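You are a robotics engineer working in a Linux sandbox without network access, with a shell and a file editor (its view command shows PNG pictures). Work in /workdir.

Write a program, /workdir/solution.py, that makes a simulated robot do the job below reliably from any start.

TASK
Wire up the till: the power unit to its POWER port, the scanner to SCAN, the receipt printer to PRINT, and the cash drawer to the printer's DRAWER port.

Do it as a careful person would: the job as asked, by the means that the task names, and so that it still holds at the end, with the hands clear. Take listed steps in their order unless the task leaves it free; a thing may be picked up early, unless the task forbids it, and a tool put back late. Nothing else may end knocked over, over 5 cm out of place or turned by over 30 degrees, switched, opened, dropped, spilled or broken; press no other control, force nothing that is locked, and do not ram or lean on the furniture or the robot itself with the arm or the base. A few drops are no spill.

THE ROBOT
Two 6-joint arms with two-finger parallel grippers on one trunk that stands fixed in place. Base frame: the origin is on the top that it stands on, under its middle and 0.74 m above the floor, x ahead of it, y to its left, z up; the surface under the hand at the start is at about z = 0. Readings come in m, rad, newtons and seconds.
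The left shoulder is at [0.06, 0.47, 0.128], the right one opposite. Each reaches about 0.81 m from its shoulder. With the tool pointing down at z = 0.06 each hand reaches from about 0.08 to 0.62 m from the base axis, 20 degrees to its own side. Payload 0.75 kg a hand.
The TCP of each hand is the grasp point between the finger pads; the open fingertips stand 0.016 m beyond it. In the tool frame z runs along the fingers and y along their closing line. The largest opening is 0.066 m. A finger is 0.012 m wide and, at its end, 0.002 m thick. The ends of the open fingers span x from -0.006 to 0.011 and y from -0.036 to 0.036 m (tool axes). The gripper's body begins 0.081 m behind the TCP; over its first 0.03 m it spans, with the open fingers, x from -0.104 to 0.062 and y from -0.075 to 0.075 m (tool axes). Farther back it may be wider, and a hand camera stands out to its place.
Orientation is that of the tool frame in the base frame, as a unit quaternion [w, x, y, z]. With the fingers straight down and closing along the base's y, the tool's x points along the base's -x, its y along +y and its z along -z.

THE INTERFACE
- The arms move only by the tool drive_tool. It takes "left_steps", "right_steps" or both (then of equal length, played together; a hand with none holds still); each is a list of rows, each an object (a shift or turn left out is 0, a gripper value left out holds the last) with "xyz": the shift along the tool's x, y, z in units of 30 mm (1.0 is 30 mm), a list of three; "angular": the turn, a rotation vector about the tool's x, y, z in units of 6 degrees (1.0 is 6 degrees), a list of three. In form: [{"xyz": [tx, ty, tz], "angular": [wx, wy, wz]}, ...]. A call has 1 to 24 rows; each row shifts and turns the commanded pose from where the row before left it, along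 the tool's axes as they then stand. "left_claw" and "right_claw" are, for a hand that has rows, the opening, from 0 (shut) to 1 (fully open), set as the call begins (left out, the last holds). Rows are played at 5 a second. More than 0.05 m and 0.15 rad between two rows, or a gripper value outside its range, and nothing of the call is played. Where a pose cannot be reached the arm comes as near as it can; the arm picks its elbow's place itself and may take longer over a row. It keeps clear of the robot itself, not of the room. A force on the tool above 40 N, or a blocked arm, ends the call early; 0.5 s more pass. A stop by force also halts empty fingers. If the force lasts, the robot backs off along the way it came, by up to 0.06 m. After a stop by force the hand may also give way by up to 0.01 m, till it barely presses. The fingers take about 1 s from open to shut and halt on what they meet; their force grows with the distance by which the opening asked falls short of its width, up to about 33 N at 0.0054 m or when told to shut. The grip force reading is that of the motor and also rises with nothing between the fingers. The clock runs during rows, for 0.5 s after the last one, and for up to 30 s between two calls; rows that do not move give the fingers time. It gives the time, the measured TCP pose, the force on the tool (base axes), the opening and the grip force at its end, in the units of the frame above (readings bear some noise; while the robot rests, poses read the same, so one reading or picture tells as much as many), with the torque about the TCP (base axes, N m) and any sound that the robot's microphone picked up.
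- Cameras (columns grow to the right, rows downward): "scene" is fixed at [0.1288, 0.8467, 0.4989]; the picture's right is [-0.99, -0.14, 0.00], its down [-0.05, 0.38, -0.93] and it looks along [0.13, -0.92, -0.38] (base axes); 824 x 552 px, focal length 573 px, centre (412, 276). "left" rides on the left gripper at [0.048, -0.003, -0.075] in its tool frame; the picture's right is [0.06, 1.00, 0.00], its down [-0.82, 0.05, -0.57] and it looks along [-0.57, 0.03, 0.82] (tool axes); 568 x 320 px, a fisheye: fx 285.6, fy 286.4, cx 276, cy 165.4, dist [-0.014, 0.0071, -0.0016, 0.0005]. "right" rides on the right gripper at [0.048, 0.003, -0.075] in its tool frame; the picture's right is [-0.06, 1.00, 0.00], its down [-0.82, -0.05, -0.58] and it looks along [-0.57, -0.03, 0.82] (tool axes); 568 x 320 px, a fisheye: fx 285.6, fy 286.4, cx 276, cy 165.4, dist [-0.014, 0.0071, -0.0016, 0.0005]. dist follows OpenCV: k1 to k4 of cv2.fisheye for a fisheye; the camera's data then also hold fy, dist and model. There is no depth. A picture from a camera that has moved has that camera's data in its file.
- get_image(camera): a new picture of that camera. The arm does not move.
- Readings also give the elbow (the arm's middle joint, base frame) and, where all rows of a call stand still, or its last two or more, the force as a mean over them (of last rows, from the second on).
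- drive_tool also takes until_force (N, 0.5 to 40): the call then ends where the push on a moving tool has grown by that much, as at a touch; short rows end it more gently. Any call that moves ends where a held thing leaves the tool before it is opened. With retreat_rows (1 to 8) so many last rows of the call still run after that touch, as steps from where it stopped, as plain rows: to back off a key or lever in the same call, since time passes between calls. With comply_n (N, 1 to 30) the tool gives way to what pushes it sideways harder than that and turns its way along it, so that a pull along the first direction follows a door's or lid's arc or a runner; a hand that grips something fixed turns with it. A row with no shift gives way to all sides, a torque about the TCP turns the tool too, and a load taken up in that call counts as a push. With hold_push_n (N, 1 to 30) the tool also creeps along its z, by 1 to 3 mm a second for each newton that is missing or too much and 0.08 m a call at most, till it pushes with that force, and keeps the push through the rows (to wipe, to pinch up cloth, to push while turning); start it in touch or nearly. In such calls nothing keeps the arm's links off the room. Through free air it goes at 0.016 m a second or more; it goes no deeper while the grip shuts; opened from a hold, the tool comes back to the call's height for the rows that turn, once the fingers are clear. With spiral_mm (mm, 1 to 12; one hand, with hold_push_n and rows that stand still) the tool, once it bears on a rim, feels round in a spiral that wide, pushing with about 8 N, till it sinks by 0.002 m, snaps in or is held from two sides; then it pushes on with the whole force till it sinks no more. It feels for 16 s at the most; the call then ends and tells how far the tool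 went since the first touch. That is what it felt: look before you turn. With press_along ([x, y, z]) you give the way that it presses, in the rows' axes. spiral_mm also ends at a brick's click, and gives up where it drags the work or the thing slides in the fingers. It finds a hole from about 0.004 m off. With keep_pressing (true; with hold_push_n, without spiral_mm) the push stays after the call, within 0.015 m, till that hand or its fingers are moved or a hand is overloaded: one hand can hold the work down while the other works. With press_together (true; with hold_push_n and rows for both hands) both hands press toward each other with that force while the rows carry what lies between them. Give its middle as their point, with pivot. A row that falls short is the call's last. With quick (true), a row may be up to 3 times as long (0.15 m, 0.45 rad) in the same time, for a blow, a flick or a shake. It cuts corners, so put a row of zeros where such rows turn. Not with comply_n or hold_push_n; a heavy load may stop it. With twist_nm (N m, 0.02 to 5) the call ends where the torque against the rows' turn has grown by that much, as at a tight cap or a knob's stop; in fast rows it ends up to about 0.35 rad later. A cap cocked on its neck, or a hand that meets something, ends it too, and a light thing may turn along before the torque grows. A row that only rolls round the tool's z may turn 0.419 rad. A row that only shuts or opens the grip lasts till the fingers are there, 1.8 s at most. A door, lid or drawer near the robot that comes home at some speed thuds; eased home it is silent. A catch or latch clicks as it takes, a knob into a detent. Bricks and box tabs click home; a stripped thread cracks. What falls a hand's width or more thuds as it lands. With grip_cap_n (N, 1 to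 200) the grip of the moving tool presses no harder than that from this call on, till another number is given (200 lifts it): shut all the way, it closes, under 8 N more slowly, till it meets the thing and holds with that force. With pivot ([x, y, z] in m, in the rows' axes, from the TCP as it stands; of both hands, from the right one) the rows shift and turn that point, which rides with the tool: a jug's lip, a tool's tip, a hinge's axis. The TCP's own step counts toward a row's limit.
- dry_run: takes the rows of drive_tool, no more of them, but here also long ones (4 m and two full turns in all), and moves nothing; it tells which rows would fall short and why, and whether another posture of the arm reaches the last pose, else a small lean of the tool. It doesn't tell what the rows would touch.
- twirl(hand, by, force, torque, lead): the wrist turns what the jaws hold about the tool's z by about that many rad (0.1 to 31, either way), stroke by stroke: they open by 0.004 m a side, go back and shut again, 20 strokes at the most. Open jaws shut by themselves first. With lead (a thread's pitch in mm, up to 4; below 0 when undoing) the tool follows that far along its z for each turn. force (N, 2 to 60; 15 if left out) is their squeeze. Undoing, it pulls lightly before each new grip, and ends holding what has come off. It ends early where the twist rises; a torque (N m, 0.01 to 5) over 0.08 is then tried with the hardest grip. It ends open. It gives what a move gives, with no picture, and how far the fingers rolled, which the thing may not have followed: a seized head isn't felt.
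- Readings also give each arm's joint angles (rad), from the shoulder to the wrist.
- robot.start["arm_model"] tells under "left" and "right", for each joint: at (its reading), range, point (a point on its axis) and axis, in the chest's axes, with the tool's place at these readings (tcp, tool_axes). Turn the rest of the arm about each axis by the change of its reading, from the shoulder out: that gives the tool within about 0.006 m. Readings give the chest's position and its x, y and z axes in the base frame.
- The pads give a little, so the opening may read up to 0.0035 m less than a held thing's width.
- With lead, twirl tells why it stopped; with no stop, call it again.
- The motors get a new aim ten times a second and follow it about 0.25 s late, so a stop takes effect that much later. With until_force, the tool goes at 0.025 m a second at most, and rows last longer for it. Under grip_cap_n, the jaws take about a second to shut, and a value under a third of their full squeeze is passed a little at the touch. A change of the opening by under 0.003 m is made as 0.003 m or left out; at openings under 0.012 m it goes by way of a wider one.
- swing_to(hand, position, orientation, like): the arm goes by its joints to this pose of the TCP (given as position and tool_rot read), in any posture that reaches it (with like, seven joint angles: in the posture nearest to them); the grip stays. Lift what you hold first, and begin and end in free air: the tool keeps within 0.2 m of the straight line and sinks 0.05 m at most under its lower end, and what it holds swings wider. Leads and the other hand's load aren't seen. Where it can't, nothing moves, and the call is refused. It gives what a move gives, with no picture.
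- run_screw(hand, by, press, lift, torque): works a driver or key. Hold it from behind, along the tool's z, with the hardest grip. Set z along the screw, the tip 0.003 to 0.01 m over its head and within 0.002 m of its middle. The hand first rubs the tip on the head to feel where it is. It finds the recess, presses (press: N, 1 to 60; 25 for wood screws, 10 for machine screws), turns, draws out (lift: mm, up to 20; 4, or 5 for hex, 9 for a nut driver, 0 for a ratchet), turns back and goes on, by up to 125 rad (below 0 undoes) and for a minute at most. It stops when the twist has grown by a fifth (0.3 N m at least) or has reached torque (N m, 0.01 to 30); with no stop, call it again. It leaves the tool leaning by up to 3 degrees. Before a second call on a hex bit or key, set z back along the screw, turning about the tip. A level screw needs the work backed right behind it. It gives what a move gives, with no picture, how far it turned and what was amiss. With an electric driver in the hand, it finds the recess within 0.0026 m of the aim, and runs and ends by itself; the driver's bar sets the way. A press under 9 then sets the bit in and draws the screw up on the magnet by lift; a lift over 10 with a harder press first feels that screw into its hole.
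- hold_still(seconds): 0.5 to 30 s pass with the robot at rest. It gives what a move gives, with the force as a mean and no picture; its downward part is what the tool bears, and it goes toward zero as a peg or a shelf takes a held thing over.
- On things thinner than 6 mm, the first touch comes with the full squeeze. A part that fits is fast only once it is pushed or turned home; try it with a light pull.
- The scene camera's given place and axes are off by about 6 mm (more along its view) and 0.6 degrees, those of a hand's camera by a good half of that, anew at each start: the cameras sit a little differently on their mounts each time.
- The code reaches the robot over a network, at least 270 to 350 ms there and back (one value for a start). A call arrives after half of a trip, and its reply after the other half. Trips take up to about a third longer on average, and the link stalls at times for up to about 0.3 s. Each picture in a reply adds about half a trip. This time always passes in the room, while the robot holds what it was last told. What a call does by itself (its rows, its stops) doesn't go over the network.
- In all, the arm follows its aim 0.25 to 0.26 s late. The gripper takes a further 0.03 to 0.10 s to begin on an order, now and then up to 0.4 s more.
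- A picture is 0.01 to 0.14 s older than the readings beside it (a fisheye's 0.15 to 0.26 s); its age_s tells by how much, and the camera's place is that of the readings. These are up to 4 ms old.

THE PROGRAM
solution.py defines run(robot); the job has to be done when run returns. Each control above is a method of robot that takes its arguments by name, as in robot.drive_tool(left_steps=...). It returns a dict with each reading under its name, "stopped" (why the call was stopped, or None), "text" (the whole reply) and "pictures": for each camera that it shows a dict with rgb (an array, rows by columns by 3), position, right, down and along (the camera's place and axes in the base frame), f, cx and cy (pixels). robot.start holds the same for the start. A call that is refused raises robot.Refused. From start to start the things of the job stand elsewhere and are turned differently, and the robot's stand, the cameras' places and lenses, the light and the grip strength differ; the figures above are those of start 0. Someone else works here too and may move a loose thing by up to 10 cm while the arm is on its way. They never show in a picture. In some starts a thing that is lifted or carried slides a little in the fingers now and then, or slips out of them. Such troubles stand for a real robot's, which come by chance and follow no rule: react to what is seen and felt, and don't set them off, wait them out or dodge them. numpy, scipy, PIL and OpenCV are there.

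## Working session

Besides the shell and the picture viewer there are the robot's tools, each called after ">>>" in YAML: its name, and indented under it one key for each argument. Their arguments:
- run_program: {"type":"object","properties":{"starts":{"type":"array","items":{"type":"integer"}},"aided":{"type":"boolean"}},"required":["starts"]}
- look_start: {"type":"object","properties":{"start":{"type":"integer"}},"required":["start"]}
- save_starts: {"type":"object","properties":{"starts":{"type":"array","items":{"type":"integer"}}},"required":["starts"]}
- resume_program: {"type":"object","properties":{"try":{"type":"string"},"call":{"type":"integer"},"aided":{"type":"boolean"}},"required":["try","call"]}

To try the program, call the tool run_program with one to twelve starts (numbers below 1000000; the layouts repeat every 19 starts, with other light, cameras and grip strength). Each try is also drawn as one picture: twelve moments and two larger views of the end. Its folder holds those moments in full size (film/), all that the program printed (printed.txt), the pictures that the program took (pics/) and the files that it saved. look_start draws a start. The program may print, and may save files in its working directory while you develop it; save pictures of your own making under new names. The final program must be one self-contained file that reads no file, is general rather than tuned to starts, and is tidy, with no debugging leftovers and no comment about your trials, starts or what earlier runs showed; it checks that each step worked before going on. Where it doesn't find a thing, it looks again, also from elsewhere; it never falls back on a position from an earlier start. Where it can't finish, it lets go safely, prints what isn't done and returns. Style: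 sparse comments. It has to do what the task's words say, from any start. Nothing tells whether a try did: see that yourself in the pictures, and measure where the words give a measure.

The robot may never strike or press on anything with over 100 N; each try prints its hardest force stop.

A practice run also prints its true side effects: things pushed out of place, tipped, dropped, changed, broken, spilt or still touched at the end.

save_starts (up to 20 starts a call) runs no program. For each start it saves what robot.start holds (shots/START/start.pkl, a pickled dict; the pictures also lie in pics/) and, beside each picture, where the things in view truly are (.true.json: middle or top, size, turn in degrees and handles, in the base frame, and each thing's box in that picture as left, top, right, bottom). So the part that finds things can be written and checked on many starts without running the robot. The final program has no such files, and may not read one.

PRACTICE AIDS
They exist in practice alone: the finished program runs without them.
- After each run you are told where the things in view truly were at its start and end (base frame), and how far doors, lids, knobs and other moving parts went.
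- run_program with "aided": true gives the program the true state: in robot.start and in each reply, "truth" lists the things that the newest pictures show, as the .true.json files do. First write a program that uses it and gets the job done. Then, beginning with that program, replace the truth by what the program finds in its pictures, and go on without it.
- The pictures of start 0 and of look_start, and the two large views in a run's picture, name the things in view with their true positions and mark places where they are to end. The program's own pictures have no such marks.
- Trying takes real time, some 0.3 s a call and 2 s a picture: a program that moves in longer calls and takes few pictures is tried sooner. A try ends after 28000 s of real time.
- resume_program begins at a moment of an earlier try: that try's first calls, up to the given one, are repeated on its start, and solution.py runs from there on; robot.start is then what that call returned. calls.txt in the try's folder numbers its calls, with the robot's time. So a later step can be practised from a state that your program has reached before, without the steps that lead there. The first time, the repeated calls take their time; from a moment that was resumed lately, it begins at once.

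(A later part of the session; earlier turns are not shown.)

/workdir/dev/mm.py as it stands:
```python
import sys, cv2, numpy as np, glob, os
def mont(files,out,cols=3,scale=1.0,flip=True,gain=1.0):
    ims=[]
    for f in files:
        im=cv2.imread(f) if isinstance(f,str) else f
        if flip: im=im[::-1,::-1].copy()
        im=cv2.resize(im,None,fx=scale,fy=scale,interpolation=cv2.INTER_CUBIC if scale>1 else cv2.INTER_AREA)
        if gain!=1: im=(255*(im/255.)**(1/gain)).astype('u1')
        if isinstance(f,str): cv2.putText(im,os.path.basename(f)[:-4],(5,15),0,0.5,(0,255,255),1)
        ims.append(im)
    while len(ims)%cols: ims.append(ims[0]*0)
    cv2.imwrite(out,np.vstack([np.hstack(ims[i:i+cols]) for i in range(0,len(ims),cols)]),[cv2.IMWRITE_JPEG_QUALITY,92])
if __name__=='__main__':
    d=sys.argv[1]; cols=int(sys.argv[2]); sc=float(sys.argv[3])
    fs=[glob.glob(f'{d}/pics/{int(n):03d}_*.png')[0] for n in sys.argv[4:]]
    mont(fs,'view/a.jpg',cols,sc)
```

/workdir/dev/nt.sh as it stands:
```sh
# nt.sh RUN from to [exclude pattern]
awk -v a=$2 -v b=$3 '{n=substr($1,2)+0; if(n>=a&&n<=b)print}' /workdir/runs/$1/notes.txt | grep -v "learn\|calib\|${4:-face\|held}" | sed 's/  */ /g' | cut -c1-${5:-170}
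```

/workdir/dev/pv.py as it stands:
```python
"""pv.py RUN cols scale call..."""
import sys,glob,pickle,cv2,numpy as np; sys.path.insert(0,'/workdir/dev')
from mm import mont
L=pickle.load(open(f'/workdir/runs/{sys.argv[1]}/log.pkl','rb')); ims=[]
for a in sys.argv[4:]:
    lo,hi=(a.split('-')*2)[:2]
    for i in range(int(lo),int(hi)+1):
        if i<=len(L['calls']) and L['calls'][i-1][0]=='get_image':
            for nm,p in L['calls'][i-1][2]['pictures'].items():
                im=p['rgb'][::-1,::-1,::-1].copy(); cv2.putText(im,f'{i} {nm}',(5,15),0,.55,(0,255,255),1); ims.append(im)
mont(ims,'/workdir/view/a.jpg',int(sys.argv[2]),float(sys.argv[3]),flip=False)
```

>>> run_program:
  starts: [94,95,96,97,100,101,102,104,106,107,110,136]

```text
start 94: the program ran to its end; ended at 790 s after 428 calls; force stops 0; side effects: none; picture: runs/031_start94/film.png
truly, at the start (base frame, m): red lead middle [0.306, 0.09, 0.004]; red plug middle [0.287, 0.311, 0.008], turned -6.0 degrees; red plug middle [0.354, -0.129, 0.008], turned -176.0 degrees; yellow lead middle [0.361, -0.259, 0.003]; yellow plug middle [0.358, -0.033, 0.008], turned 1.0 degrees; yellow plug middle [0.364, -0.485, 0.008], turned -179.0 degrees; blue lead middle [0.324, 0.097, 0.003]; blue plug middle [0.347, 0.317, 0.008], turned 0.0 degrees; blue plug middle [0.31, -0.124, 0.008], turned -171.0 degrees; black lead middle [0.321, -0.13, 0.004]; black plug middle [0.346, 0.093, 0.008], turned -6.0 degrees; black plug middle [0.295, -0.353, 0.008], turned 172.0 degrees
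truly, at the end (base frame, m): red lead middle [0.264, 0.255, 0.014]; red plug middle [0.367, 0.385, 0.032], turned -90.0 degrees; red plug middle [0.367, 0.145, 0.032], turned -90.0 degrees; yellow lead middle [0.259, -0.215, 0.015]; yellow plug middle [0.369, -0.168, 0.033], turned -90.0 degrees; yellow plug middle [0.369, -0.3, 0.032], turned -91.0 degrees; blue lead middle [0.279, 0.129, 0.018]; blue plug middle [0.367, 0.27, 0.032], turned -88.0 degrees; blue plug middle [0.367, 0.075, 0.032], turned -90.0 degrees; black lead middle [0.26, -0.055, 0.014]; black plug middle [0.367, 0.006, 0.032], turned -93.0 degrees; black plug middle [0.367, -0.103, 0.032], turned -88.0 degrees
[86] TROUBLE the fingers do not hold the plug alone and squarely
[253] TROUBLE a pose was out of reach
All four leads are plugged in.
cpu 58 real 1152

start 95: the program ran to its end; ended at 664 s after 367 calls; force stops 0; side effects: none; picture: runs/031_start95/film.png
truly, at the start (base frame, m): red lead middle [0.338, 0.09, 0.003]; red plug middle [0.338, 0.315, 0.008], turned 0.0 degrees; red plug middle [0.332, -0.134, 0.008], turned 176.0 degrees; yellow lead middle [0.334, -0.257, 0.003]; yellow plug middle [0.35, -0.033, 0.008], turned 3.0 degrees; yellow plug middle [0.309, -0.481, 0.008], turned 175.0 degrees; blue lead middle [0.259, -0.041, 0.003]; blue plug middle [0.224, 0.18, 0.008], turned 9.0 degrees; blue plug middle [0.295, -0.262, 0.008], turned -171.0 degrees; black lead middle [0.178, -0.15, 0.003]; black plug middle [0.15, 0.072, 0.008], turned 7.0 degrees; black plug middle [0.206, -0.372, 0.008], turned -173.0 degrees
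truly, at the end (base frame, m): red lead middle [0.263, 0.261, 0.014]; red plug middle [0.367, 0.385, 0.032], turned -90.0 degrees; red plug middle [0.367, 0.145, 0.032], turned -90.0 degrees; yellow lead middle [0.251, -0.233, 0.015]; yellow plug middle [0.369, -0.168, 0.033], turned -90.0 degrees; yellow plug middle [0.369, -0.3, 0.032], turned -90.0 degrees; blue lead middle [0.255, 0.171, 0.015]; blue plug middle [0.367, 0.27, 0.032], turned -90.0 degrees; blue plug middle [0.367, 0.075, 0.033], turned -90.0 degrees; black lead middle [0.265, -0.085, 0.015]; black plug middle [0.367, 0.005, 0.032], turned -90.0 degrees; black plug middle [0.366, -0.103, 0.032], turned -88.0 degrees
All four leads are plugged in.
cpu 50 real 903

start 96: the program ran to its end; ended at 968 s after 561 calls; force stops 0; side effects: none; picture: runs/031_start96/film.png
truly, at the start (base frame, m): red lead middle [0.331, 0.063, 0.003]; red plug middle [0.344, 0.287, 0.008], turned -3.0 degrees; red plug middle [0.318, -0.161, 0.008], turned 177.0 degrees; yellow lead middle [0.322, -0.25, 0.003]; yellow plug middle [0.339, -0.025, 0.008], turned -4.0 degrees; yellow plug middle [0.304, -0.475, 0.008], turned 176.0 degrees; blue lead middle [0.202, 0.151, 0.003]; blue plug middle [0.259, 0.368, 0.008], turned -15.0 degrees; blue plug middle [0.145, -0.066, 0.008], turned 165.0 degrees; black lead middle [0.204, -0.109, 0.003]; black plug middle [0.171, 0.113, 0.008], turned 10.0 degrees; black plug middle [0.236, -0.331, 0.008], turned -172.0 degrees
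truly, at the end (base frame, m): red lead middle [0.264, 0.258, 0.014]; red plug middle [0.367, 0.385, 0.032], turned -90.0 degrees; red plug middle [0.367, 0.145, 0.032], turned -90.0 degrees; yellow lead middle [0.286, -0.191, 0.02]; yellow plug middle [0.369, -0.168, 0.032], turned -91.0 degrees; yellow plug middle [0.369, -0.3, 0.032], turned -91.0 degrees; blue lead middle [0.255, 0.167, 0.014]; blue plug middle [0.367, 0.27, 0.031], turned -89.0 degrees; blue plug middle [0.367, 0.075, 0.032], turned -89.0 degrees; black lead middle [0.316, -0.013, 0.02]; black plug middle [0.366, 0.004, 0.032], turned -88.0 degrees; black plug middle [0.367, -0.102, 0.032], turned -89.0 degrees
[333] TROUBLE the fingers do not hold the plug alone and squarely
[402] TROUBLE the plug did not find the hole
[412] TROUBLE no plug is home in DRAWER
[421] TROUBLE the plug has moved
[430] TROUBLE the plug has moved
[445] TROUBLE the fingers do not hold the plug alone and squarely
[475] TROUBLE the plug has moved
[484] TROUBLE the plug has moved
All four leads are plugged in.
cpu 96 real 1370

start 97: the program ran to its end; ended at 938 s after 528 calls; force stops 0; side effects: none; picture: runs/031_start97/film.png
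truly, at the start (base frame, m): red lead middle [0.335, 0.221, 0.003]; red plug middle [0.347, 0.445, 0.008], turned -3.0 degrees; red plug middle [0.324, -0.003, 0.008], turned 177.0 degrees; yellow lead middle [0.252, -0.061, 0.003]; yellow plug middle [0.276, 0.164, 0.008], turned -4.0 degrees; yellow plug middle [0.23, -0.286, 0.008], turned 174.0 degrees; blue lead middle [0.221, 0.104, 0.003]; blue plug middle [0.216, 0.328, 0.008], turned 2.0 degrees; blue plug middle [0.226, -0.12, 0.008], turned -180.0 degrees; black lead middle [0.3, -0.129, 0.004]; black plug middle [0.229, 0.081, 0.009], turned 30.0 degrees; black plug middle [0.34, -0.348, 0.008], turned -169.0 degrees
truly, at the end (base frame, m): red lead middle [0.267, 0.278, 0.014]; red plug middle [0.366, 0.385, 0.032], turned -90.0 degrees; red plug middle [0.367, 0.145, 0.033], turned -90.0 degrees; yellow lead middle [0.25, -0.234, 0.014]; yellow plug middle [0.369, -0.168, 0.032], turned -90.0 degrees; yellow plug middle [0.369, -0.3, 0.032], turned -90.0 degrees; blue lead middle [0.255, 0.168, 0.015]; blue plug middle [0.367, 0.27, 0.032], turned -90.0 degrees; blue plug middle [0.367, 0.075, 0.032], turned -90.0 degrees; black lead middle [0.251, -0.052, 0.014]; black plug middle [0.367, 0.005, 0.032], turned -90.0 degrees; black plug middle [0.367, -0.102, 0.032], turned -89.0 degrees; front fence middle [0.338, 0.594, 0.029], turned 0.0 degrees; price ticket middle [0.213, 0.66, 0.03], turned -90.0 degrees; price ticket middle [0.263, 0.66, 0.03], turned -90.0 degrees; lane divider middle [0.368, 0.642, 0.038], turned -90.0 degrees
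[196] TROUBLE the fingers do not hold the plug alone and squarely
[211] TROUBLE the plug has moved
[230] TROUBLE the fingers do not hold the plug alone and squarely
[285] TROUBLE the fingers do not hold the plug alone and squarely
[304] TROUBLE the fingers do not hold the plug alone and squarely
[342] TROUBLE the fingers do not hold the plug alone and squarely
[361] TROUBLE the fingers do not hold the plug alone and squarely
[379] TROUBLE the fingers do not hold the plug alone and squarely
All four leads are plugged in.
cpu 96 real 1168

start 100: the program ran to its end; ended at 605 s after 358 calls; force stops 0; side effects: none; picture: runs/031_start100/film.png
truly, at the start (base frame, m): red lead middle [0.3, 0.099, 0.003]; red plug middle [0.276, 0.322, 0.008], turned 6.0 degrees; red plug middle [0.324, -0.123, 0.008], turned -174.0 degrees; yellow lead middle [0.178, -0.158, 0.004]; yellow plug middle [0.128, 0.062, 0.008], turned 9.0 degrees; yellow plug middle [0.237, -0.376, 0.008], turned -166.0 degrees; blue lead middle [0.228, 0.016, 0.003]; blue plug middle [0.247, 0.24, 0.008], turned -5.0 degrees; blue plug middle [0.21, -0.207, 0.008], turned 175.0 degrees; black lead middle [0.18, -0.043, 0.003]; black plug middle [0.191, 0.178, 0.008], turned 2.0 degrees; black plug middle [0.169, -0.261, 0.008], turned -168.0 degrees
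truly, at the end (base frame, m): red lead middle [0.263, 0.26, 0.014]; red plug middle [0.367, 0.385, 0.032], turned -90.0 degrees; red plug middle [0.367, 0.145, 0.032], turned -90.0 degrees; yellow lead middle [0.251, -0.233, 0.015]; yellow plug middle [0.369, -0.168, 0.033], turned -90.0 degrees; yellow plug middle [0.368, -0.3, 0.032], turned -90.0 degrees; blue lead middle [0.254, 0.17, 0.015]; blue plug middle [0.366, 0.27, 0.032], turned -89.0 degrees; blue plug middle [0.367, 0.075, 0.033], turned -89.0 degrees; black lead middle [0.266, -0.087, 0.016]; black plug middle [0.367, 0.005, 0.032], turned -89.0 degrees; black plug middle [0.367, -0.102, 0.032], turned -90.0 degrees; fittings block middle [0.338, 0.642, 0.01], turned -90.0 degrees
All four leads are plugged in.
cpu 47 real 870

start 101: the program ran to its end; ended at 741 s after 424 calls; force stops 0; side effects: none; picture: runs/031_start101/film.png
truly, at the start (base frame, m): red lead middle [0.275, 0.183, 0.003]; red plug middle [0.217, 0.399, 0.008], turned 15.0 degrees; red plug middle [0.332, -0.034, 0.008], turned -165.0 degrees; yellow lead middle [0.227, -0.199, 0.003]; yellow plug middle [0.249, 0.026, 0.008], turned -6.0 degrees; yellow plug middle [0.203, -0.423, 0.008], turned 174.0 degrees; blue lead middle [0.229, 0.01, 0.003]; blue plug middle [0.254, 0.233, 0.008], turned -5.0 degrees; blue plug middle [0.19, -0.21, 0.008], turned 165.0 degrees; black lead middle [0.128, -0.009, 0.003]; black plug middle [0.147, 0.214, 0.008], turned -5.0 degrees; black plug middle [0.109, -0.232, 0.008], turned 175.0 degrees
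truly, at the end (base frame, m): red lead middle [0.262, 0.261, 0.015]; red plug middle [0.366, 0.385, 0.032], turned -89.0 degrees; red plug middle [0.367, 0.145, 0.032], turned -90.0 degrees; yellow lead middle [0.251, -0.243, 0.015]; yellow plug middle [0.369, -0.168, 0.032], turned -90.0 degrees; yellow plug middle [0.369, -0.3, 0.032], turned -90.0 degrees; blue lead middle [0.255, 0.17, 0.014]; blue plug middle [0.367, 0.27, 0.032], turned -90.0 degrees; blue plug middle [0.367, 0.075, 0.033], turned -90.0 degrees; black lead middle [0.255, -0.047, 0.013]; black plug middle [0.366, 0.006, 0.031], turned -93.0 degrees; black plug middle [0.367, -0.102, 0.032], turned -89.0 degrees; front fence middle [0.338, 0.594, 0.029], turned 0.0 degrees; price ticket middle [0.213, 0.66, 0.03], turned -90.0 degrees; price ticket middle [0.263, 0.66, 0.03], turned -90.0 degrees; lane divider middle [0.368, 0.642, 0.038], turned -90.0 degrees
[206] TROUBLE a pose was out of reach
[367] TROUBLE the fingers did not get down
All four leads are plugged in.
cpu 68 real 940

start 102: the program ran to its end; ended at 712 s after 406 calls; force stops 0; side effects: none; picture: runs/031_start102/film.png
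truly, at the start (base frame, m): red lead middle [0.302, 0.125, 0.003]; red plug middle [0.305, 0.349, 0.008], turned -1.0 degrees; red plug middle [0.308, -0.098, 0.008], turned -174.0 degrees; yellow lead middle [0.294, -0.231, 0.003]; yellow plug middle [0.273, -0.006, 0.008], turned 3.0 degrees; yellow plug middle [0.316, -0.456, 0.008], turned -175.0 degrees; blue lead middle [0.245, 0.056, 0.003]; blue plug middle [0.245, 0.28, 0.008], turned 0.0 degrees; blue plug middle [0.246, -0.168, 0.008], turned -180.0 degrees; black lead middle [0.196, -0.119, 0.003]; black plug middle [0.19, 0.105, 0.008], turned 2.0 degrees; black plug middle [0.202, -0.343, 0.008], turned -178.0 degrees
truly, at the end (base frame, m): red lead middle [0.263, 0.261, 0.014]; red plug middle [0.367, 0.385, 0.032], turned -90.0 degrees; red plug middle [0.367, 0.145, 0.032], turned -90.0 degrees; yellow lead middle [0.251, -0.235, 0.014]; yellow plug middle [0.369, -0.168, 0.032], turned -90.0 degrees; yellow plug middle [0.369, -0.3, 0.032], turned -90.0 degrees; blue lead middle [0.255, 0.17, 0.015]; blue plug middle [0.367, 0.27, 0.032], turned -89.0 degrees; blue plug middle [0.367, 0.075, 0.033], turned -90.0 degrees; black lead middle [0.267, -0.087, 0.015]; black plug middle [0.367, 0.005, 0.032], turned -90.0 degrees; black plug middle [0.367, -0.103, 0.032], turned -89.0 degrees
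[328] TROUBLE the fingers did not get down
All four leads are plugged in.
cpu 55 real 947

start 104: the program ran to its end; ended at 893 s after 492 calls; force stops 0; side effects: none; picture: runs/031_start104/film.png
truly, at the start (base frame, m): red lead middle [0.244, 0.197, 0.003]; red plug middle [0.206, 0.418, 0.008], turned 10.0 degrees; red plug middle [0.282, -0.024, 0.008], turned -170.0 degrees; yellow lead middle [0.235, -0.209, 0.003]; yellow plug middle [0.187, 0.011, 0.008], turned 18.0 degrees; yellow plug middle [0.258, -0.434, 0.008], turned -178.0 degrees; blue lead middle [0.242, 0.012, 0.003]; blue plug middle [0.218, 0.235, 0.008], turned 5.0 degrees; blue plug middle [0.267, -0.211, 0.008], turned -173.0 degrees; black lead middle [0.241, -0.117, 0.003]; black plug middle [0.21, 0.105, 0.008], turned 8.0 degrees; black plug middle [0.273, -0.338, 0.008], turned -170.0 degrees
truly, at the end (base frame, m): red lead middle [0.218, 0.259, 0.017]; red plug middle [0.316, 0.385, 0.032], turned -89.0 degrees; red plug middle [0.317, 0.145, 0.032], turned -90.0 degrees; yellow lead middle [0.203, -0.226, 0.013]; yellow plug middle [0.319, -0.168, 0.032], turned -90.0 degrees; yellow plug middle [0.319, -0.3, 0.032], turned -90.0 degrees; blue lead middle [0.225, 0.131, 0.015]; blue plug middle [0.316, 0.269, 0.032], turned -87.0 degrees; blue plug middle [0.317, 0.075, 0.032], turned -89.0 degrees; black lead middle [0.223, -0.063, 0.015]; black plug middle [0.316, 0.006, 0.033], turned -91.0 degrees; black plug middle [0.316, -0.103, 0.032], turned -89.0 degrees; display leaflet middle [0.562, 0.65, 0.133], turned -90.0 degrees
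[138] TROUBLE stopped in row 4 (left hand): the held thing left the tool; the commanded po
[229] TROUBLE the fingers do not hold the plug alone and squarely
[251] TROUBLE the fingers do not hold the plug alone and squarely
[271] TROUBLE the fingers do not hold the plug alone and squarely
All four leads are plugged in.
cpu 73 real 1259

start 106: the program ran to its end; ended at 701 s after 377 calls; force stops 0; side effects: none; picture: runs/031_start106/film.png
truly, at the start (base frame, m): red lead middle [0.331, 0.162, 0.003]; red plug middle [0.341, 0.386, 0.008], turned -3.0 degrees; red plug middle [0.32, -0.062, 0.008], turned 177.0 degrees; yellow lead middle [0.284, -0.113, 0.003]; yellow plug middle [0.288, 0.109, 0.008], turned 7.0 degrees; yellow plug middle [0.289, -0.333, 0.008], turned -166.0 degrees; blue lead middle [0.224, 0.097, 0.003]; blue plug middle [0.288, 0.312, 0.008], turned -16.0 degrees; blue plug middle [0.161, -0.117, 0.008], turned 163.0 degrees; black lead middle [0.271, 0.009, 0.005]; black plug middle [0.216, 0.226, 0.008], turned 20.0 degrees; black plug middle [0.302, -0.212, 0.008], turned -177.0 degrees
truly, at the end (base frame, m): red lead middle [0.263, 0.259, 0.015]; red plug middle [0.367, 0.385, 0.032], turned -90.0 degrees; red plug middle [0.367, 0.145, 0.032], turned -90.0 degrees; yellow lead middle [0.252, -0.227, 0.015]; yellow plug middle [0.369, -0.168, 0.033], turned -90.0 degrees; yellow plug middle [0.369, -0.3, 0.032], turned -90.0 degrees; blue lead middle [0.282, 0.124, 0.019]; blue plug middle [0.366, 0.269, 0.032], turned -86.0 degrees; blue plug middle [0.367, 0.075, 0.032], turned -89.0 degrees; black lead middle [0.266, -0.07, 0.015]; black plug middle [0.366, 0.006, 0.032], turned -92.0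 degrees; black plug middle [0.367, -0.103, 0.032], turned -89.0 degrees
All four leads are plugged in.
cpu 50 real 1040

start 107: the program ran to its end; ended at 778 s after 447 calls; force stops 0; side effects: none; picture: runs/031_start107/film.png
truly, at the start (base frame, m): red lead middle [0.339, 0.041, 0.003]; red plug middle [0.323, 0.264, 0.008], turned 4.0 degrees; red plug middle [0.354, -0.183, 0.008], turned -178.0 degrees; yellow lead middle [0.336, -0.217, 0.003]; yellow plug middle [0.327, 0.009, 0.008], turned 0.0 degrees; yellow plug middle [0.352, -0.443, 0.008], turned -177.0 degrees; blue lead middle [0.238, 0.119, 0.003]; blue plug middle [0.249, 0.343, 0.008], turned -3.0 degrees; blue plug middle [0.229, -0.105, 0.008], turned 177.0 degrees; black lead middle [0.172, -0.076, 0.003]; black plug middle [0.164, 0.147, 0.008], turned 2.0 degrees; black plug middle [0.179, -0.3, 0.008], turned -178.0 degrees
truly, at the end (base frame, m): red lead middle [0.263, 0.258, 0.014]; red plug middle [0.367, 0.385, 0.032], turned -90.0 degrees; red plug middle [0.367, 0.145, 0.032], turned -90.0 degrees; yellow lead middle [0.251, -0.243, 0.015]; yellow plug middle [0.369, -0.168, 0.032], turned -90.0 degrees; yellow plug middle [0.369, -0.3, 0.032], turned -90.0 degrees; blue lead middle [0.256, 0.176, 0.013]; blue plug middle [0.367, 0.27, 0.031], turned -90.0 degrees; blue plug middle [0.366, 0.075, 0.033], turned -90.0 degrees; black lead middle [0.251, -0.052, 0.015]; black plug middle [0.367, 0.005, 0.032], turned -90.0 degrees; black plug middle [0.367, -0.103, 0.032], turned -89.0 degrees; front fence middle [0.338, 0.594, 0.029], turned 0.0 degrees; lane divider middle [0.368, 0.642, 0.038], turned -90.0 degrees; fittings block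 middle [0.338, 0.642, 0.01], turned -90.0 degrees
[306] TROUBLE the fingers do not hold the plug alone and squarely
[326] TROUBLE the fingers do not hold the plug alone and squarely
All four leads are plugged in.
cpu 73 real 1025

start 110: the program ran to its end; ended at 859 s after 454 calls; force stops 0; side effects: none; picture: runs/031_start110/film.png
truly, at the start (base frame, m): red lead middle [0.329, 0.056, 0.003]; red plug middle [0.308, 0.279, 0.008], turned 5.0 degrees; red plug middle [0.349, -0.167, 0.008], turned -175.0 degrees; yellow lead middle [0.291, -0.181, 0.003]; yellow plug middle [0.26, 0.043, 0.008], turned 9.0 degrees; yellow plug middle [0.322, -0.405, 0.008], turned -172.0 degrees; blue lead middle [0.249, 0.041, 0.003]; blue plug middle [0.27, 0.263, 0.008], turned -5.0 degrees; blue plug middle [0.232, -0.183, 0.008], turned 175.0 degrees; black lead middle [0.292, -0.069, 0.003]; black plug middle [0.241, 0.148, 0.008], turned 21.0 degrees; black plug middle [0.324, -0.291, 0.008], turned -172.0 degrees
truly, at the end (base frame, m): red lead middle [0.263, 0.26, 0.014]; red plug middle [0.367, 0.385, 0.032], turned -90.0 degrees; red plug middle [0.367, 0.145, 0.032], turned -90.0 degrees; yellow lead middle [0.252, -0.231, 0.014]; yellow plug middle [0.369, -0.168, 0.032], turned -90.0 degrees; yellow plug middle [0.369, -0.3, 0.032], turned -90.0 degrees; blue lead middle [0.289, 0.121, 0.019]; blue plug middle [0.367, 0.269, 0.032], turned -88.0 degrees; blue plug middle [0.367, 0.075, 0.032], turned -89.0 degrees; black lead middle [0.268, -0.077, 0.014]; black plug middle [0.367, 0.006, 0.032], turned -92.0 degrees; black plug middle [0.367, -0.103, 0.032], turned -88.0 degrees; front fence middle [0.338, 0.594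, 0.029], turned 0.0 degrees; price ticket middle [0.213, 0.66, 0.03], turned -90.0 degrees; price ticket middle [0.263, 0.66, 0.03], turned -90.0 degrees; lane divider middle [0.368, 0.642, 0.038], turned -90.0 degrees
[197] TROUBLE the fingers do not hold the plug alone and squarely
[355] TROUBLE no loose yellow plug was found
[366] TROUBLE the plug is not where it was seen
All four leads are plugged in.
cpu 86 real 1136

start 136: the program ran to its end; ended at 1112 s after 666 calls; force stops 0; side effects: none; picture: runs/031_start136/film.png
truly, at the start (base frame, m): red lead middle [0.236, 0.061, 0.003]; red plug middle [0.255, 0.284, 0.008], turned -5.0 degrees; red plug middle [0.216, -0.163, 0.008], turned 175.0 degrees; yellow lead middle [0.154, -0.087, 0.003]; yellow plug middle [0.163, 0.139, 0.008], turned -2.0 degrees; yellow plug middle [0.145, -0.312, 0.008], turned 178.0 degrees; blue lead middle [0.111, 0.109, 0.003]; blue plug middle [0.153, 0.329, 0.008], turned -12.0 degrees; blue plug middle [0.082, -0.112, 0.008], turned 174.0 degrees; black lead middle [0.043, -0.118, 0.003]; black plug middle [0.075, 0.104, 0.008], turned -8.0 degrees; black plug middle [0.012, -0.34, 0.008], turned 172.0 degrees
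truly, at the end (base frame, m): red lead middle [0.163, 0.265, 0.016]; red plug middle [0.267, 0.385, 0.032], turned -90.0 degrees; red plug middle [0.267, 0.145, 0.032], turned -90.0 degrees; yellow lead middle [0.154, -0.218, 0.015]; yellow plug middle [0.269, -0.168, 0.033], turned -90.0 degrees; yellow plug middle [0.269, -0.3, 0.032], turned -90.0 degrees; blue lead middle [0.155, 0.171, 0.018]; blue plug middle [0.267, 0.27, 0.032], turned -90.0 degrees; blue plug middle [0.267, 0.075, 0.032], turned -90.0 degrees; black lead middle [0.125, -0.046, 0.01]; black plug middle [0.115, 0.141, 0.008], turned -33.0 degrees; black plug middle [0.267, -0.103, 0.032], turned -88.0 degrees
[143] TROUBLE the fingers do not hold the plug alone and squarely
[171] TROUBLE the fingers do not hold the plug alone and squarely
[398] TROUBLE the plug is not where it was seen
[408] TROUBLE the plug is not where it was seen
[418] TROUBLE the plug is not where it was seen
[428] TROUBLE the plug is not where it was seen
[438] TROUBLE the plug is not where it was seen
[448] TROUBLE the plug is not where it was seen
[458] TROUBLE the plug is not where it was seen
[468] TROUBLE the plug is not where it was seen
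[478] TROUBLE the plug is not where it was seen
[488] TROUBLE the plug is not where it was seen
[555] TROUBLE the fingers do not hold the plug alone and squarely
[666] TROUBLE the plug is not where it was seen
aborted
cpu 114 real 1324
```

```bash
cd /workdir/dev; rm -rf ../runs/031*/pics; sh nt.sh 031_start136 335 420 'face\|tip\|held\|descent\|press' 200; sh nt.sh 031_start136 655 670 'face\|tip\|held\|descent\|press' 200; python3 pv.py 031_start136 3 0.8 335-345 388-410 658-666
```

```text
[339] gap 0.0025
[340] pulling 0.0025 [-0.1 -2.7 -2.6]
[341] pulling 0.0025 [ 1.1 1. -2.9]
[342] pulling 0.0025 [ 1.3 3.3 -1.4]
[343] pulling 0.0025 [2. 3.8 0.9]
[349] options [(2.1, 'l', [0.08, 0.294], 46, 'SCANNER'), (18.0, 'r', [0.08, 0.294], 46, 'SCANNER')]
[357] grasp blue SCANNER left [ 82.9 295.5 4.9] 46.41 0.1106 [46.4 32. 0. ]
[361] hover [ 2.3 0.3 1.1 1.8 -25.9 -9.3] 1
[365] gap 0.0157
[367] hold 29 0 0.0157 0.001805
[387] port SCANNER
[387] home False [-0.1 -0.2 -0.5 0.5 12.4 11.2] 68 1
[393] options [(8.1, 'l', [0.099, 0.12], 75, 'PRINT'), (8.6, 'r', [0.099, 0.12], 75, 'PRINT'), (20.8, 'l', [0.013, -0.323], -99, 'PRINTER'), (11.5, 'r', [0.013, -0.323], -99, 'PRINTER')]
[398] TROUBLE the plug is not where it was seen
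[403] options [(8.1, 'l', [0.099, 0.121], 75, 'PRINT'), (8.7, 'r', [0.099, 0.121], 75, 'PRINT'), (20.8, 'l', [0.013, -0.323], -99, 'PRINTER'), (11.6, 'r', [0.013, -0.323], -99, 'PRINTER')]
[408] TROUBLE the plug is not where it was seen
[413] options [(8.1, 'l', [0.099, 0.12], 75, 'PRINT'), (8.7, 'r', [0.099, 0.12], 75, 'PRINT'), (20.8, 'l', [0.013, -0.324], -99, 'PRINTER'), (11.8, 'r', [0.013, -0.324], -99, 'PRINTER')]
[418] TROUBLE the plug is not where it was seen
[655] port DRAWER
[655] home False [-0.2 -0.4 -0.4 -3.2 22. -4.6] 67 1
[657] port LOCK
[657] home False [-0.3 0.1 -0.4 0.1 14.6 -9.2] 68 1
[662] options [(4.6, 'l', [0.111, 0.142], 57, 'PRINT'), (5.2, 'r', [0.111, 0.142], 57, 'PRINT')]
[666] TROUBLE the plug is not where it was seen
```

View /workdir/view/a.jpg

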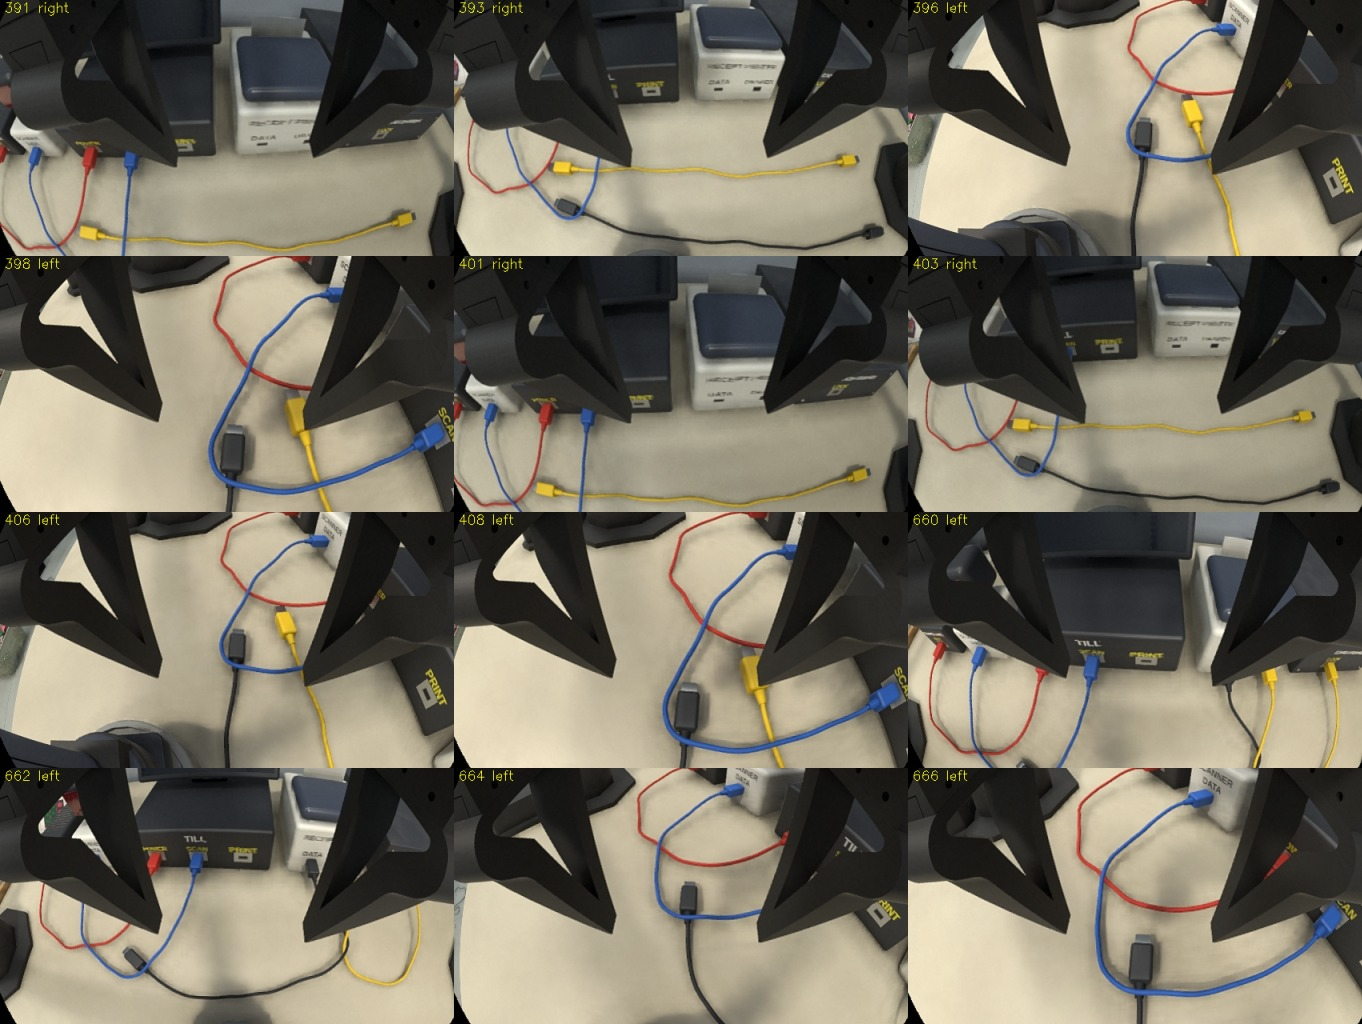

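```bash
cd /workdir; wc -l src/*.py; cat src/a_geom.py
```

```text
   87 src/a_geom.py
  198 src/b_face.py
  251 src/c_plug.py
  125 src/d_arm.py
  240 src/e_rig.py
  619 src/f_job.py
 1520 total
"""Wires up the till with two arms, guided by the hand cameras. Lengths in m unless marked."""
import functools
import itertools

import cv2
import numpy as np
from numpy.linalg import inv, norm
from scipy.spatial.transform import Rotation

# ---------------------------------------------------------------- geometry


def rot(axis, angle):
    c, s = np.cos(angle), np.sin(angle)
    i, j = (axis + 1) % 3, (axis + 2) % 3
    R = np.eye(3)
    R[i, i], R[i, j], R[j, i], R[j, j] = c, -s, s, c
    return R


def frame(R=np.eye(3), p=(0, 0, 0)):
    M = np.eye(4)
    M[:3, :3], M[:3, 3] = R, p
    return M


def shift(x=0.0, y=0.0, z=0.0):
    return frame(p=(x, y, z))


def apply(M, points):
    return np.asarray(points, float) @ M[:3, :3].T + M[:3, 3]


def from_vector(v):
    return frame(cv2.Rodrigues(np.array(v[3:6], float))[0], v[:3])


def to_vector(M):
    return np.r_[M[:3, 3], Rotation.from_matrix(M[:3, :3]).as_rotvec()]


def tool_pose(x, y, z, yaw=0.0, tilt=0.0, lean=0.0):
    """Fingers down, then tilted towards the heading `yaw` and leant about it (degrees)."""
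    R = rot(2, np.radians(yaw)) @ rot(0, np.radians(lean)) @ rot(1, -np.radians(tilt))
    return frame(R @ np.diag([-1.0, 1, -1]), (x, y, z))


def tool_numbers(M):
    yaw, lean, tilt = Rotation.from_matrix(M[:3, :3] @ np.diag([-1.0, 1, -1])).as_euler('ZXY', degrees=True)
    return np.r_[M[:3, 3], yaw, -tilt, lean]


def heading(M):
    return np.degrees(np.arctan2(M[1, 0], M[0, 0]))


def jacobian(f, v, step=1e-6):
    r = f(v)
    return r, np.stack([(f(v + step * e) - r) / step for e in np.eye(len(v))], -1)


# ---------------------------------------------------------------- pictures


def camera_pose(pic):
    u, _, v = np.linalg.svd(np.array([pic['right'], pic['down'], pic['along']]).T)
    return frame(u @ v, pic['position'])


def project(pic, X):
    r = np.hypot(X[..., 0], X[..., 1]) + 1e-12
    t = np.arctan2(r, X[..., 2])
    k, t2 = pic['dist'], t * t
    s = t * (1 + t2 * (k[0] + t2 * (k[1] + t2 * (k[2] + t2 * k[3])))) / r
    return np.stack([pic['cx'] + pic['f'] * s * X[..., 0], pic['cy'] + pic['fy'] * s * X[..., 1]], -1)


def sample(image, uv, how=cv2.INTER_LINEAR):
    uv = uv.astype('f4')
    return cv2.remap(image, uv[..., 0], uv[..., 1], how)


def blur(image, sigma):
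    return cv2.GaussianBlur(image, (0, 0), sigma)
```

```bash
cd /workdir; cat src/c_plug.py
```

```text
# ---------------------------------------------------------------- plugs
# Plug frame: origin in the middle of the body, x towards the tip, z up.
BODY, ROUNDING = np.array([0.030, 0.017, 0.015]), 0.003
TIP = {'red': 0.010, 'blue': 0.010, 'black': 0.010, 'yellow': 0.014}
LYING, CABLE = BODY[2] / 2, 0.002
HULL = np.array([np.array(corner) * (BODY / 2 - ROUNDING + ROUNDING * (rot(2, a) @ rot(1, -b))[:, 0])
                 for corner in itertools.product((1, -1), repeat=3)
                 for a, b in itertools.product(np.linspace(0, np.pi / 2, 5), repeat=2)])
BOX = HULL[::6]
STEM = BOX * (0.6, 0.3, 0.33) - (0.022, 0, 0)
NOSE = BOX * (0.4, 0.85, 0.5) + (0.02, 0, 0)
SLIDES = [frame(rot(1, pitch), (x / 1000, 0, z / 1000))
          for x, z in ((0, 0), (5, 0), (-5, 0), (0, 3), (0, 6), (0, -3)) for pitch in (0, 0.25, -0.25)]


def likeness(rgb, colour):
    """From 0 to 1, in a picture balanced so that the counter is grey at 170."""
    r, g, b = np.moveaxis(rgb + 4.0, -1, 0)
    total = r + g + b
    if colour == 'red':
        return np.clip(((r - np.maximum(g, b)) / total - 0.05) / 0.13, 0, 1)
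    if colour == 'yellow':
        return np.clip(((np.minimum(r, g) - b) / total - 0.06) / 0.11, 0, 1)
    if colour == 'blue':
        return np.clip(((b - r) / total - 0.09) / 0.13, 0, 1)
    return np.clip(np.log(480 / total) / 1.5, 0, 1) * np.clip(2.5 - np.ptp(rgb, axis=-1) / (total / 3 + 30) / 0.2, 0, 1)


def silhouette(pic, M, *solids):
    """The pixels that convex solids cover, given in the frame M."""
    mask = np.zeros(pic['gray'].shape, 'u1')
    for points in solids:
        X = apply(inv(pic['camera']) @ M, points)
        if X[:, 2].min() > 0.02:
            cv2.fillConvexPoly(mask, cv2.convexHull(project(pic, X).round().astype('i4')), 1)
    return mask


def lead_cover(pic, colour):
    """How far each pixel shows a lead of this colour; shadows and tints do not count."""
    return np.clip((likeness(pic['balanced'], colour).astype('f4') - 0.55) / 0.2, 0, 1)


def finger_outline(side, gap):
    """Corners of a finger as the hand's camera sees it, in tool axes."""
    corners = np.array([(-22.4, 5.3, -45), (-0.6, -0.7, 15), (9.5, -0.6, 15), (20.9, 25.3, -42)]) / 1000
    return (corners + [0, gap / 2, 0]) * [1, side, 1]


def finger_mask(pic, camera_in_tool, gap):
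    v, u = np.indices(pic['gray'].shape)
    mask = (np.hypot(u - pic['cx'], v - pic['cy']) > 1.07 * pic['f']).astype('u1')
    for side in (1, -1):
        root = np.array([(0.0183, gap / 2 + 0.0194, -0.029), (0.027, gap / 2 + 0.032, -0.045), (0.03, 0.1, -0.06), (-0.04, 0.1, -0.1)])
        corners = np.vstack([finger_outline(side, gap)[:3], root * [1, side, 1]])
        border = np.vstack([np.linspace(a, b, 12) for a, b in zip(corners, np.roll(corners, -1, 0))])
        cv2.fillPoly(mask, [project(pic, apply(inv(camera_in_tool), border)).round().astype('i4')], 1)
    return cv2.dilate(mask, np.ones((5, 5), 'u1'))


def with_normals(pic, M, points, tangents):
    uv = project(pic, apply(M, points))
    t = project(pic, apply(M, points + 0.05 * tangents)) - uv
    return uv, t[:, ::-1] * [1, -1] / (norm(t, axis=1, keepdims=True) + 1e-12)


def plug_outline(pic, M, hull=HULL, step=0.0012):
    """Points on the silhouette of a plug at M in the camera's frame, their pixels and outward normals."""
    distance = norm(M[:3, 3])
    view = M[:3, 3] / distance
    across = np.cross([0, 1, 0], view)
    X = apply(M, hull)
    flat = X @ np.c_[across, np.cross(view, across)] / norm(across) / (X @ view)[:, None] * distance
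    ring = cv2.convexHull(flat.astype('f4'), returnPoints=False)[:, 0]
    ring = np.r_[ring, ring[0]]
    length = np.r_[0, np.cumsum(norm(np.diff(flat[ring], axis=0), axis=1))]
    before, points, after = (np.stack([np.interp((np.arange(0, length[-1], step) + d) % length[-1], length, v)
                                       for v in hull[ring].T], -1) for d in (-step / 3, 0, step / 3))
    uv, normals = with_normals(pic, M, points, after - before)
    normals *= np.sign(((uv - uv.mean(0)) * normals).sum(1))[:, None]
    stem = project(pic, apply(M, np.outer(np.linspace(-0.014, -0.045, 14), [1, 0, 0])))
    keep = norm(uv[:, None] - stem, axis=-1).min(1) > 0.0048 * pic['f'] / distance
    keep &= (sample(pic['free'], uv[None], cv2.INTER_NEAREST)[0] > 0)
    return points[keep], uv[keep], normals[keep]


def find_edges(image, uv, normals, reach, colour):
    """Where the colour ends along each normal, and how surely."""
    t = np.arange(-reach - 3, reach + 3.01, 0.5)
    along = normals[:, ::-1] * [-1, 1]
    profile = sum(sample(image, (uv + k * along)[:, None] + t[:, None] * normals[:, None]) for k in (-1, 0, 1)) / 3
    like = likeness(profile, colour)
    score = (norm(profile[:, 8:-4] - profile[:, 4:-8], axis=-1) * like[:, 2:-10]
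             * np.clip(like[:, 2:-10] - like[:, 10:-2], 0, 1) * np.exp(-0.5 * (t[6:-6] / (reach + 1)) ** 2))
    i, k = np.arange(len(uv)), score.argmax(1)
    window = profile[i[:, None], k[:, None] + np.arange(2, 11)]
    step = window[:, 0] - window[:, -1]
    contrast = norm(step, axis=1)
    inside = np.clip(np.einsum('nkc,nc->nk', window - window[:, -1:], step) / (contrast[:, None] ** 2 + 1e-6), 0, 1)
    edges = uv + (t[k + 2] + 0.5 * (inside.sum(1) - 0.5))[:, None] * normals
    return edges, (score[i, k] > 5) * np.clip(contrast / 50, 0, 1)


def fit_outline(pic, guess, sigma, outline, colour, reaches):
    """Moves a thing (pose in the camera's frame) onto its edges: (pose, length of the outline that fits, share)."""
    prior, v = np.array(sigma, float) ** -2, np.zeros(6)
    for reach in reaches:
        points, uv, normals = outline(pic, guess @ from_vector(v))
        if len(points) < 8:
            return guess, 0, 0.0
        edges, sure = find_edges(pic['balanced'], uv, normals, reach, colour)

        def misses(v):
            return ((project(pic, apply(guess @ from_vector(v), points)) - edges) * normals).sum(1)

        for _ in range(3):
            r, J = jacobian(misses, v)
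            w = sure / (1 + (r / (0.3 * reach)) ** 2) ** 2 / (0.4 * reach) ** 2
            v = v - np.linalg.solve(J.T * w @ J + np.diag(prior), J.T * w @ r + prior * v)
    good = (abs(misses(v)) < 1) & (sure > 0.2)
    return guess @ from_vector(v), int(good.sum()), good.mean()


def judge_held(pic, M, colour):
    """How many points of a held plug's outline the picture bears out, and how many it contradicts."""
    points, uv, normals = plug_outline(pic, M)
    if len(points) < 8:
        return 0, 0
    (near, sure), (far, seen) = (find_edges(pic['balanced'], uv, normals, reach, colour) for reach in (2, 9))
    good = (abs(((near - uv) * normals).sum(1)) < 1) & (sure > 0.2)
    # The front edge can merge with the hole or a dark housing behind it.
    merged = np.where(seen > 0.2, (((far - uv) * normals).sum(1) > 0) & (points[:, 0] > 0), colour == 'black')
    return int(good.sum()), int(np.sum(~good & ~merged))


def fit_held(pic, colour, guess):
    """A plug in the fingers that may have slid from `guess` (camera frame): its pose and how well that fits."""
    M = fit_outline(pic, guess, (0.001, 0.001, 0.001, 0.01, 0.02, 0.004), plug_outline, colour, (6, 4, 2, 2))[0]
    good, bad = judge_held(pic, M, colour)
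    fits = [(good - bad + 3, M, good - bad)]
    for slide in SLIDES if bad > 3 or good < 28 else ():
        M = fit_outline(pic, guess @ slide, (0.003, 0.001, 0.002, 0.03, 0.08, 0.01), plug_outline, colour, (10, 6, 3, 2, 2))[0]
        support, slid = np.subtract(*judge_held(pic, M, colour)), to_vector(inv(guess) @ M)
        fits.append((support - 1000 * norm(slid[:3]) - 20 * abs(slid[4]), M, support))
    return max(fits, key=lambda fit: fit[0])[1:]


def fit_plugged(pic, colour, seat):
    """The pose of a plug that is home at `seat` (camera frame) or hangs part way out; None if there is none."""
    mouth = shift(BODY[0] / 2 + 0.004)
    straight = [shift(-out) for out in (0, 0.004, 0.008)]
    askew = [shift(-out) @ mouth @ frame(rot(2, yaw) @ rot(1, droop)) @ inv(mouth)
             for out, yaw, droop in itertools.product((0.005, 0.009), (0, 0.15, -0.15), (0, -0.2))]
    for starts, sigma, least in ((straight, (0.003, 0.001, 0.0005, 0.01, 0.03, 0.03), 0.45),
                                 (askew, (0.003, 0.002, 0.001, 0.05, 0.08, 0.08), 0.55)):
        fits = [fit_outline(pic, seat @ start, sigma, plug_outline, colour, (6, 4, 3, 2)) for start in starts]
        M, count, share = max(fits, key=lambda fit: fit[1])
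        note('home', starts is askew, to_vector(inv(seat) @ M) * 1000, count, share)
        if share > least:
            return M
    return None


def from_above(pic, xs, ys, z):
    """Pixels of a level grid, and which of them the camera sees well."""
    X, Y = np.meshgrid(xs, ys, indexing='ij')
    points = np.stack([X, Y, np.full_like(X, z)], -1)
    uv = project(pic, apply(inv(pic['camera']), points))
    distance = norm(points - pic['camera'][:3, 3], axis=-1)
    return uv, (sample(pic['free'], uv, cv2.INTER_NEAREST) > 0) & (distance < min(0.5, 2.6 * pic['camera'][2, 3]))


def stem_contrast(pic, like, M):
    """How clearly the strain relief stands out behind a plug at M; None if it is hidden."""
    X = inv(pic['camera']) @ M
    axis = apply(X, np.outer(np.linspace(-0.020, -0.030, 8), [1, 0, 0]))
    across = np.cross(X[:3, 0], X[:3, 3])
    uv = project(pic, axis + np.array([0, -0.0058, 0.0058])[:, None, None] * across / norm(across))
    seen = sample(pic['free'], uv, cv2.INTER_NEAREST).all(0)
    middle, left, right = sample(like, uv)[:, seen]
    return np.mean(middle - 0.7 * np.minimum(left, right) - 0.3 * np.maximum(left, right)) if seen.sum() > 2 else None


def best_cover(pic, like, place):
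    """The lying plug near `place` whose body and strain relief cover the colour best: (overlap, pose)."""
    to_camera = inv(pic['camera'])
    centre = apply(to_camera, place)
    pixel = norm(centre) / pic['f']
    half, play = int(0.036 / pixel), int(0.008 / pixel)
    corner = project(pic, centre).round() - half
    grid = corner - play + np.stack(np.meshgrid(*[np.arange(2 * (half + play) + 1)] * 2), -1)
    free = sample(pic['free'], grid, cv2.INTER_NEAREST).astype('f4')
    seen = sample(like, grid, cv2.INTER_NEAREST) * free
    tries = []
    for angle in np.radians(np.arange(0, 360, 10)):
        M = frame(rot(2, angle), place)
        body, stem, tip = parts = np.zeros((3, 2 * half + 1, 2 * half + 1), 'u1')
        for part, points in zip(parts, (BOX, STEM, NOSE)):
            uv = project(pic, apply(to_camera @ M, points)) - corner
            cv2.fillConvexPoly(part, cv2.convexHull((16 * uv).astype('i4')), 1, 8, 4)
        wide = int(0.004 / pixel) * 2 + 1
        rim = cv2.dilate(body, np.ones((wide, wide), 'u1')) > (body | stem | tip)
        inside, tail, outside = (np.divide(*(cv2.matchTemplate(image, part.astype('f4'), cv2.TM_CCORR) + floor for image, floor
                                             in ((seen, 0), (free, 0.1 * part.sum() + 1)))) for part in (body, stem > body, rim))
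        score = inside + 0.4 * tail - outside
        r, c = np.unravel_index(score.argmax(), score.shape)
        tries.append((score[r, c], M, (c - play, r - play)))
    overlap, M, offset = max(tries, key=lambda t: t[0])
    rates = jacobian(lambda v: project(pic, apply(to_camera, place + np.r_[v, 0])), np.zeros(2))[1]
    return overlap, shift(*np.linalg.solve(rates, offset)) @ M


def fit_lying(pic, colour, guess):
    """A plug that lies flat, askew on a cable or on its side about at `guess`: its pose, and the share of its outline that fits."""
    fits = []
    for on_side, roll in ((0, 0), (1, 0), (0, 0.3), (0, -0.3)):
        start = frame(rot(2, np.radians(heading(guess))) @ rot(0, roll), (*guess[:2, 3], BODY[2 - on_side] / 2 + 0.01 * abs(roll)))
        outline = functools.partial(plug_outline, hull=HULL[:, (0, 1 + on_side, 2 - on_side)])
        sigma = (0.004, 0.004, 0.002, 0.2, 0.15, 0.2) if roll else (0.004, 0.004, 0.002, 0.03, 0.05, 0.2)
        M, count, share = fit_outline(pic, inv(pic['camera']) @ start, sigma, outline, colour, (5, 3, 2, 2))
        fits.append((pic['camera'] @ M, share * min(1, count / 35) - 0.15 * bool(fits)))
        if fits[0][1] > 0.85:
            break
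    return max(fits, key=lambda fit: fit[1])


def find_plugs(pic, colour, front, expected=None):
    """The plugs of a colour that lie in view before the devices; an expected one may be less distinct."""
    xs, ys = np.arange(-0.06, front, 0.0015), np.arange(-0.62, 0.62, 0.0015)
    like = likeness(pic['balanced'], colour).astype('f4')
    uv, seen = from_above(pic, xs, ys, LYING)
    places, plugs = [], []
    for level in (0.75, 0.6, 0.42) if colour == 'black' else (0.5,):
        depth = 0.0015 * cv2.distanceTransform(((sample(like, uv) > level) & seen).astype('u1'), cv2.DIST_L2, 5)
        count, labels, stats, middles = cv2.connectedComponentsWithStats((depth > 0.0058).astype('u1'))
        places += [np.array([xs[0] + 0.0015 * middles[k, 1], ys[0] + 0.0015 * middles[k, 0], LYING]) for k in range(1, count)
                   if stats[k, 2:4].max() < 35 and depth[labels == k].max() < 0.018]
    for k, place in enumerate(places + ([] if expected is None else [np.r_[expected[:2, 3], LYING]])):
        if any(norm(M[:3, 3] - place) < 0.014 for M in plugs):
            continue
        overlap, guess = best_cover(pic, like, place)
        if overlap < 0.35:
            continue
        M = fit_lying(pic, colour, guess)[0]
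        M = max(M, M @ frame(rot(2, np.pi)), key=lambda P: stem_contrast(pic, like, P) or 0.2)
        M, share = fit_lying(pic, colour, M)
        stem = stem_contrast(pic, like, M)
        if share > (0.58 if k < len(places) else 0.4) and (stem or 0) > 0.28 and all(norm(P[:3, 3] - M[:3, 3]) > 0.014 for P in plugs):
            plugs.append(M)
    return plugs
```

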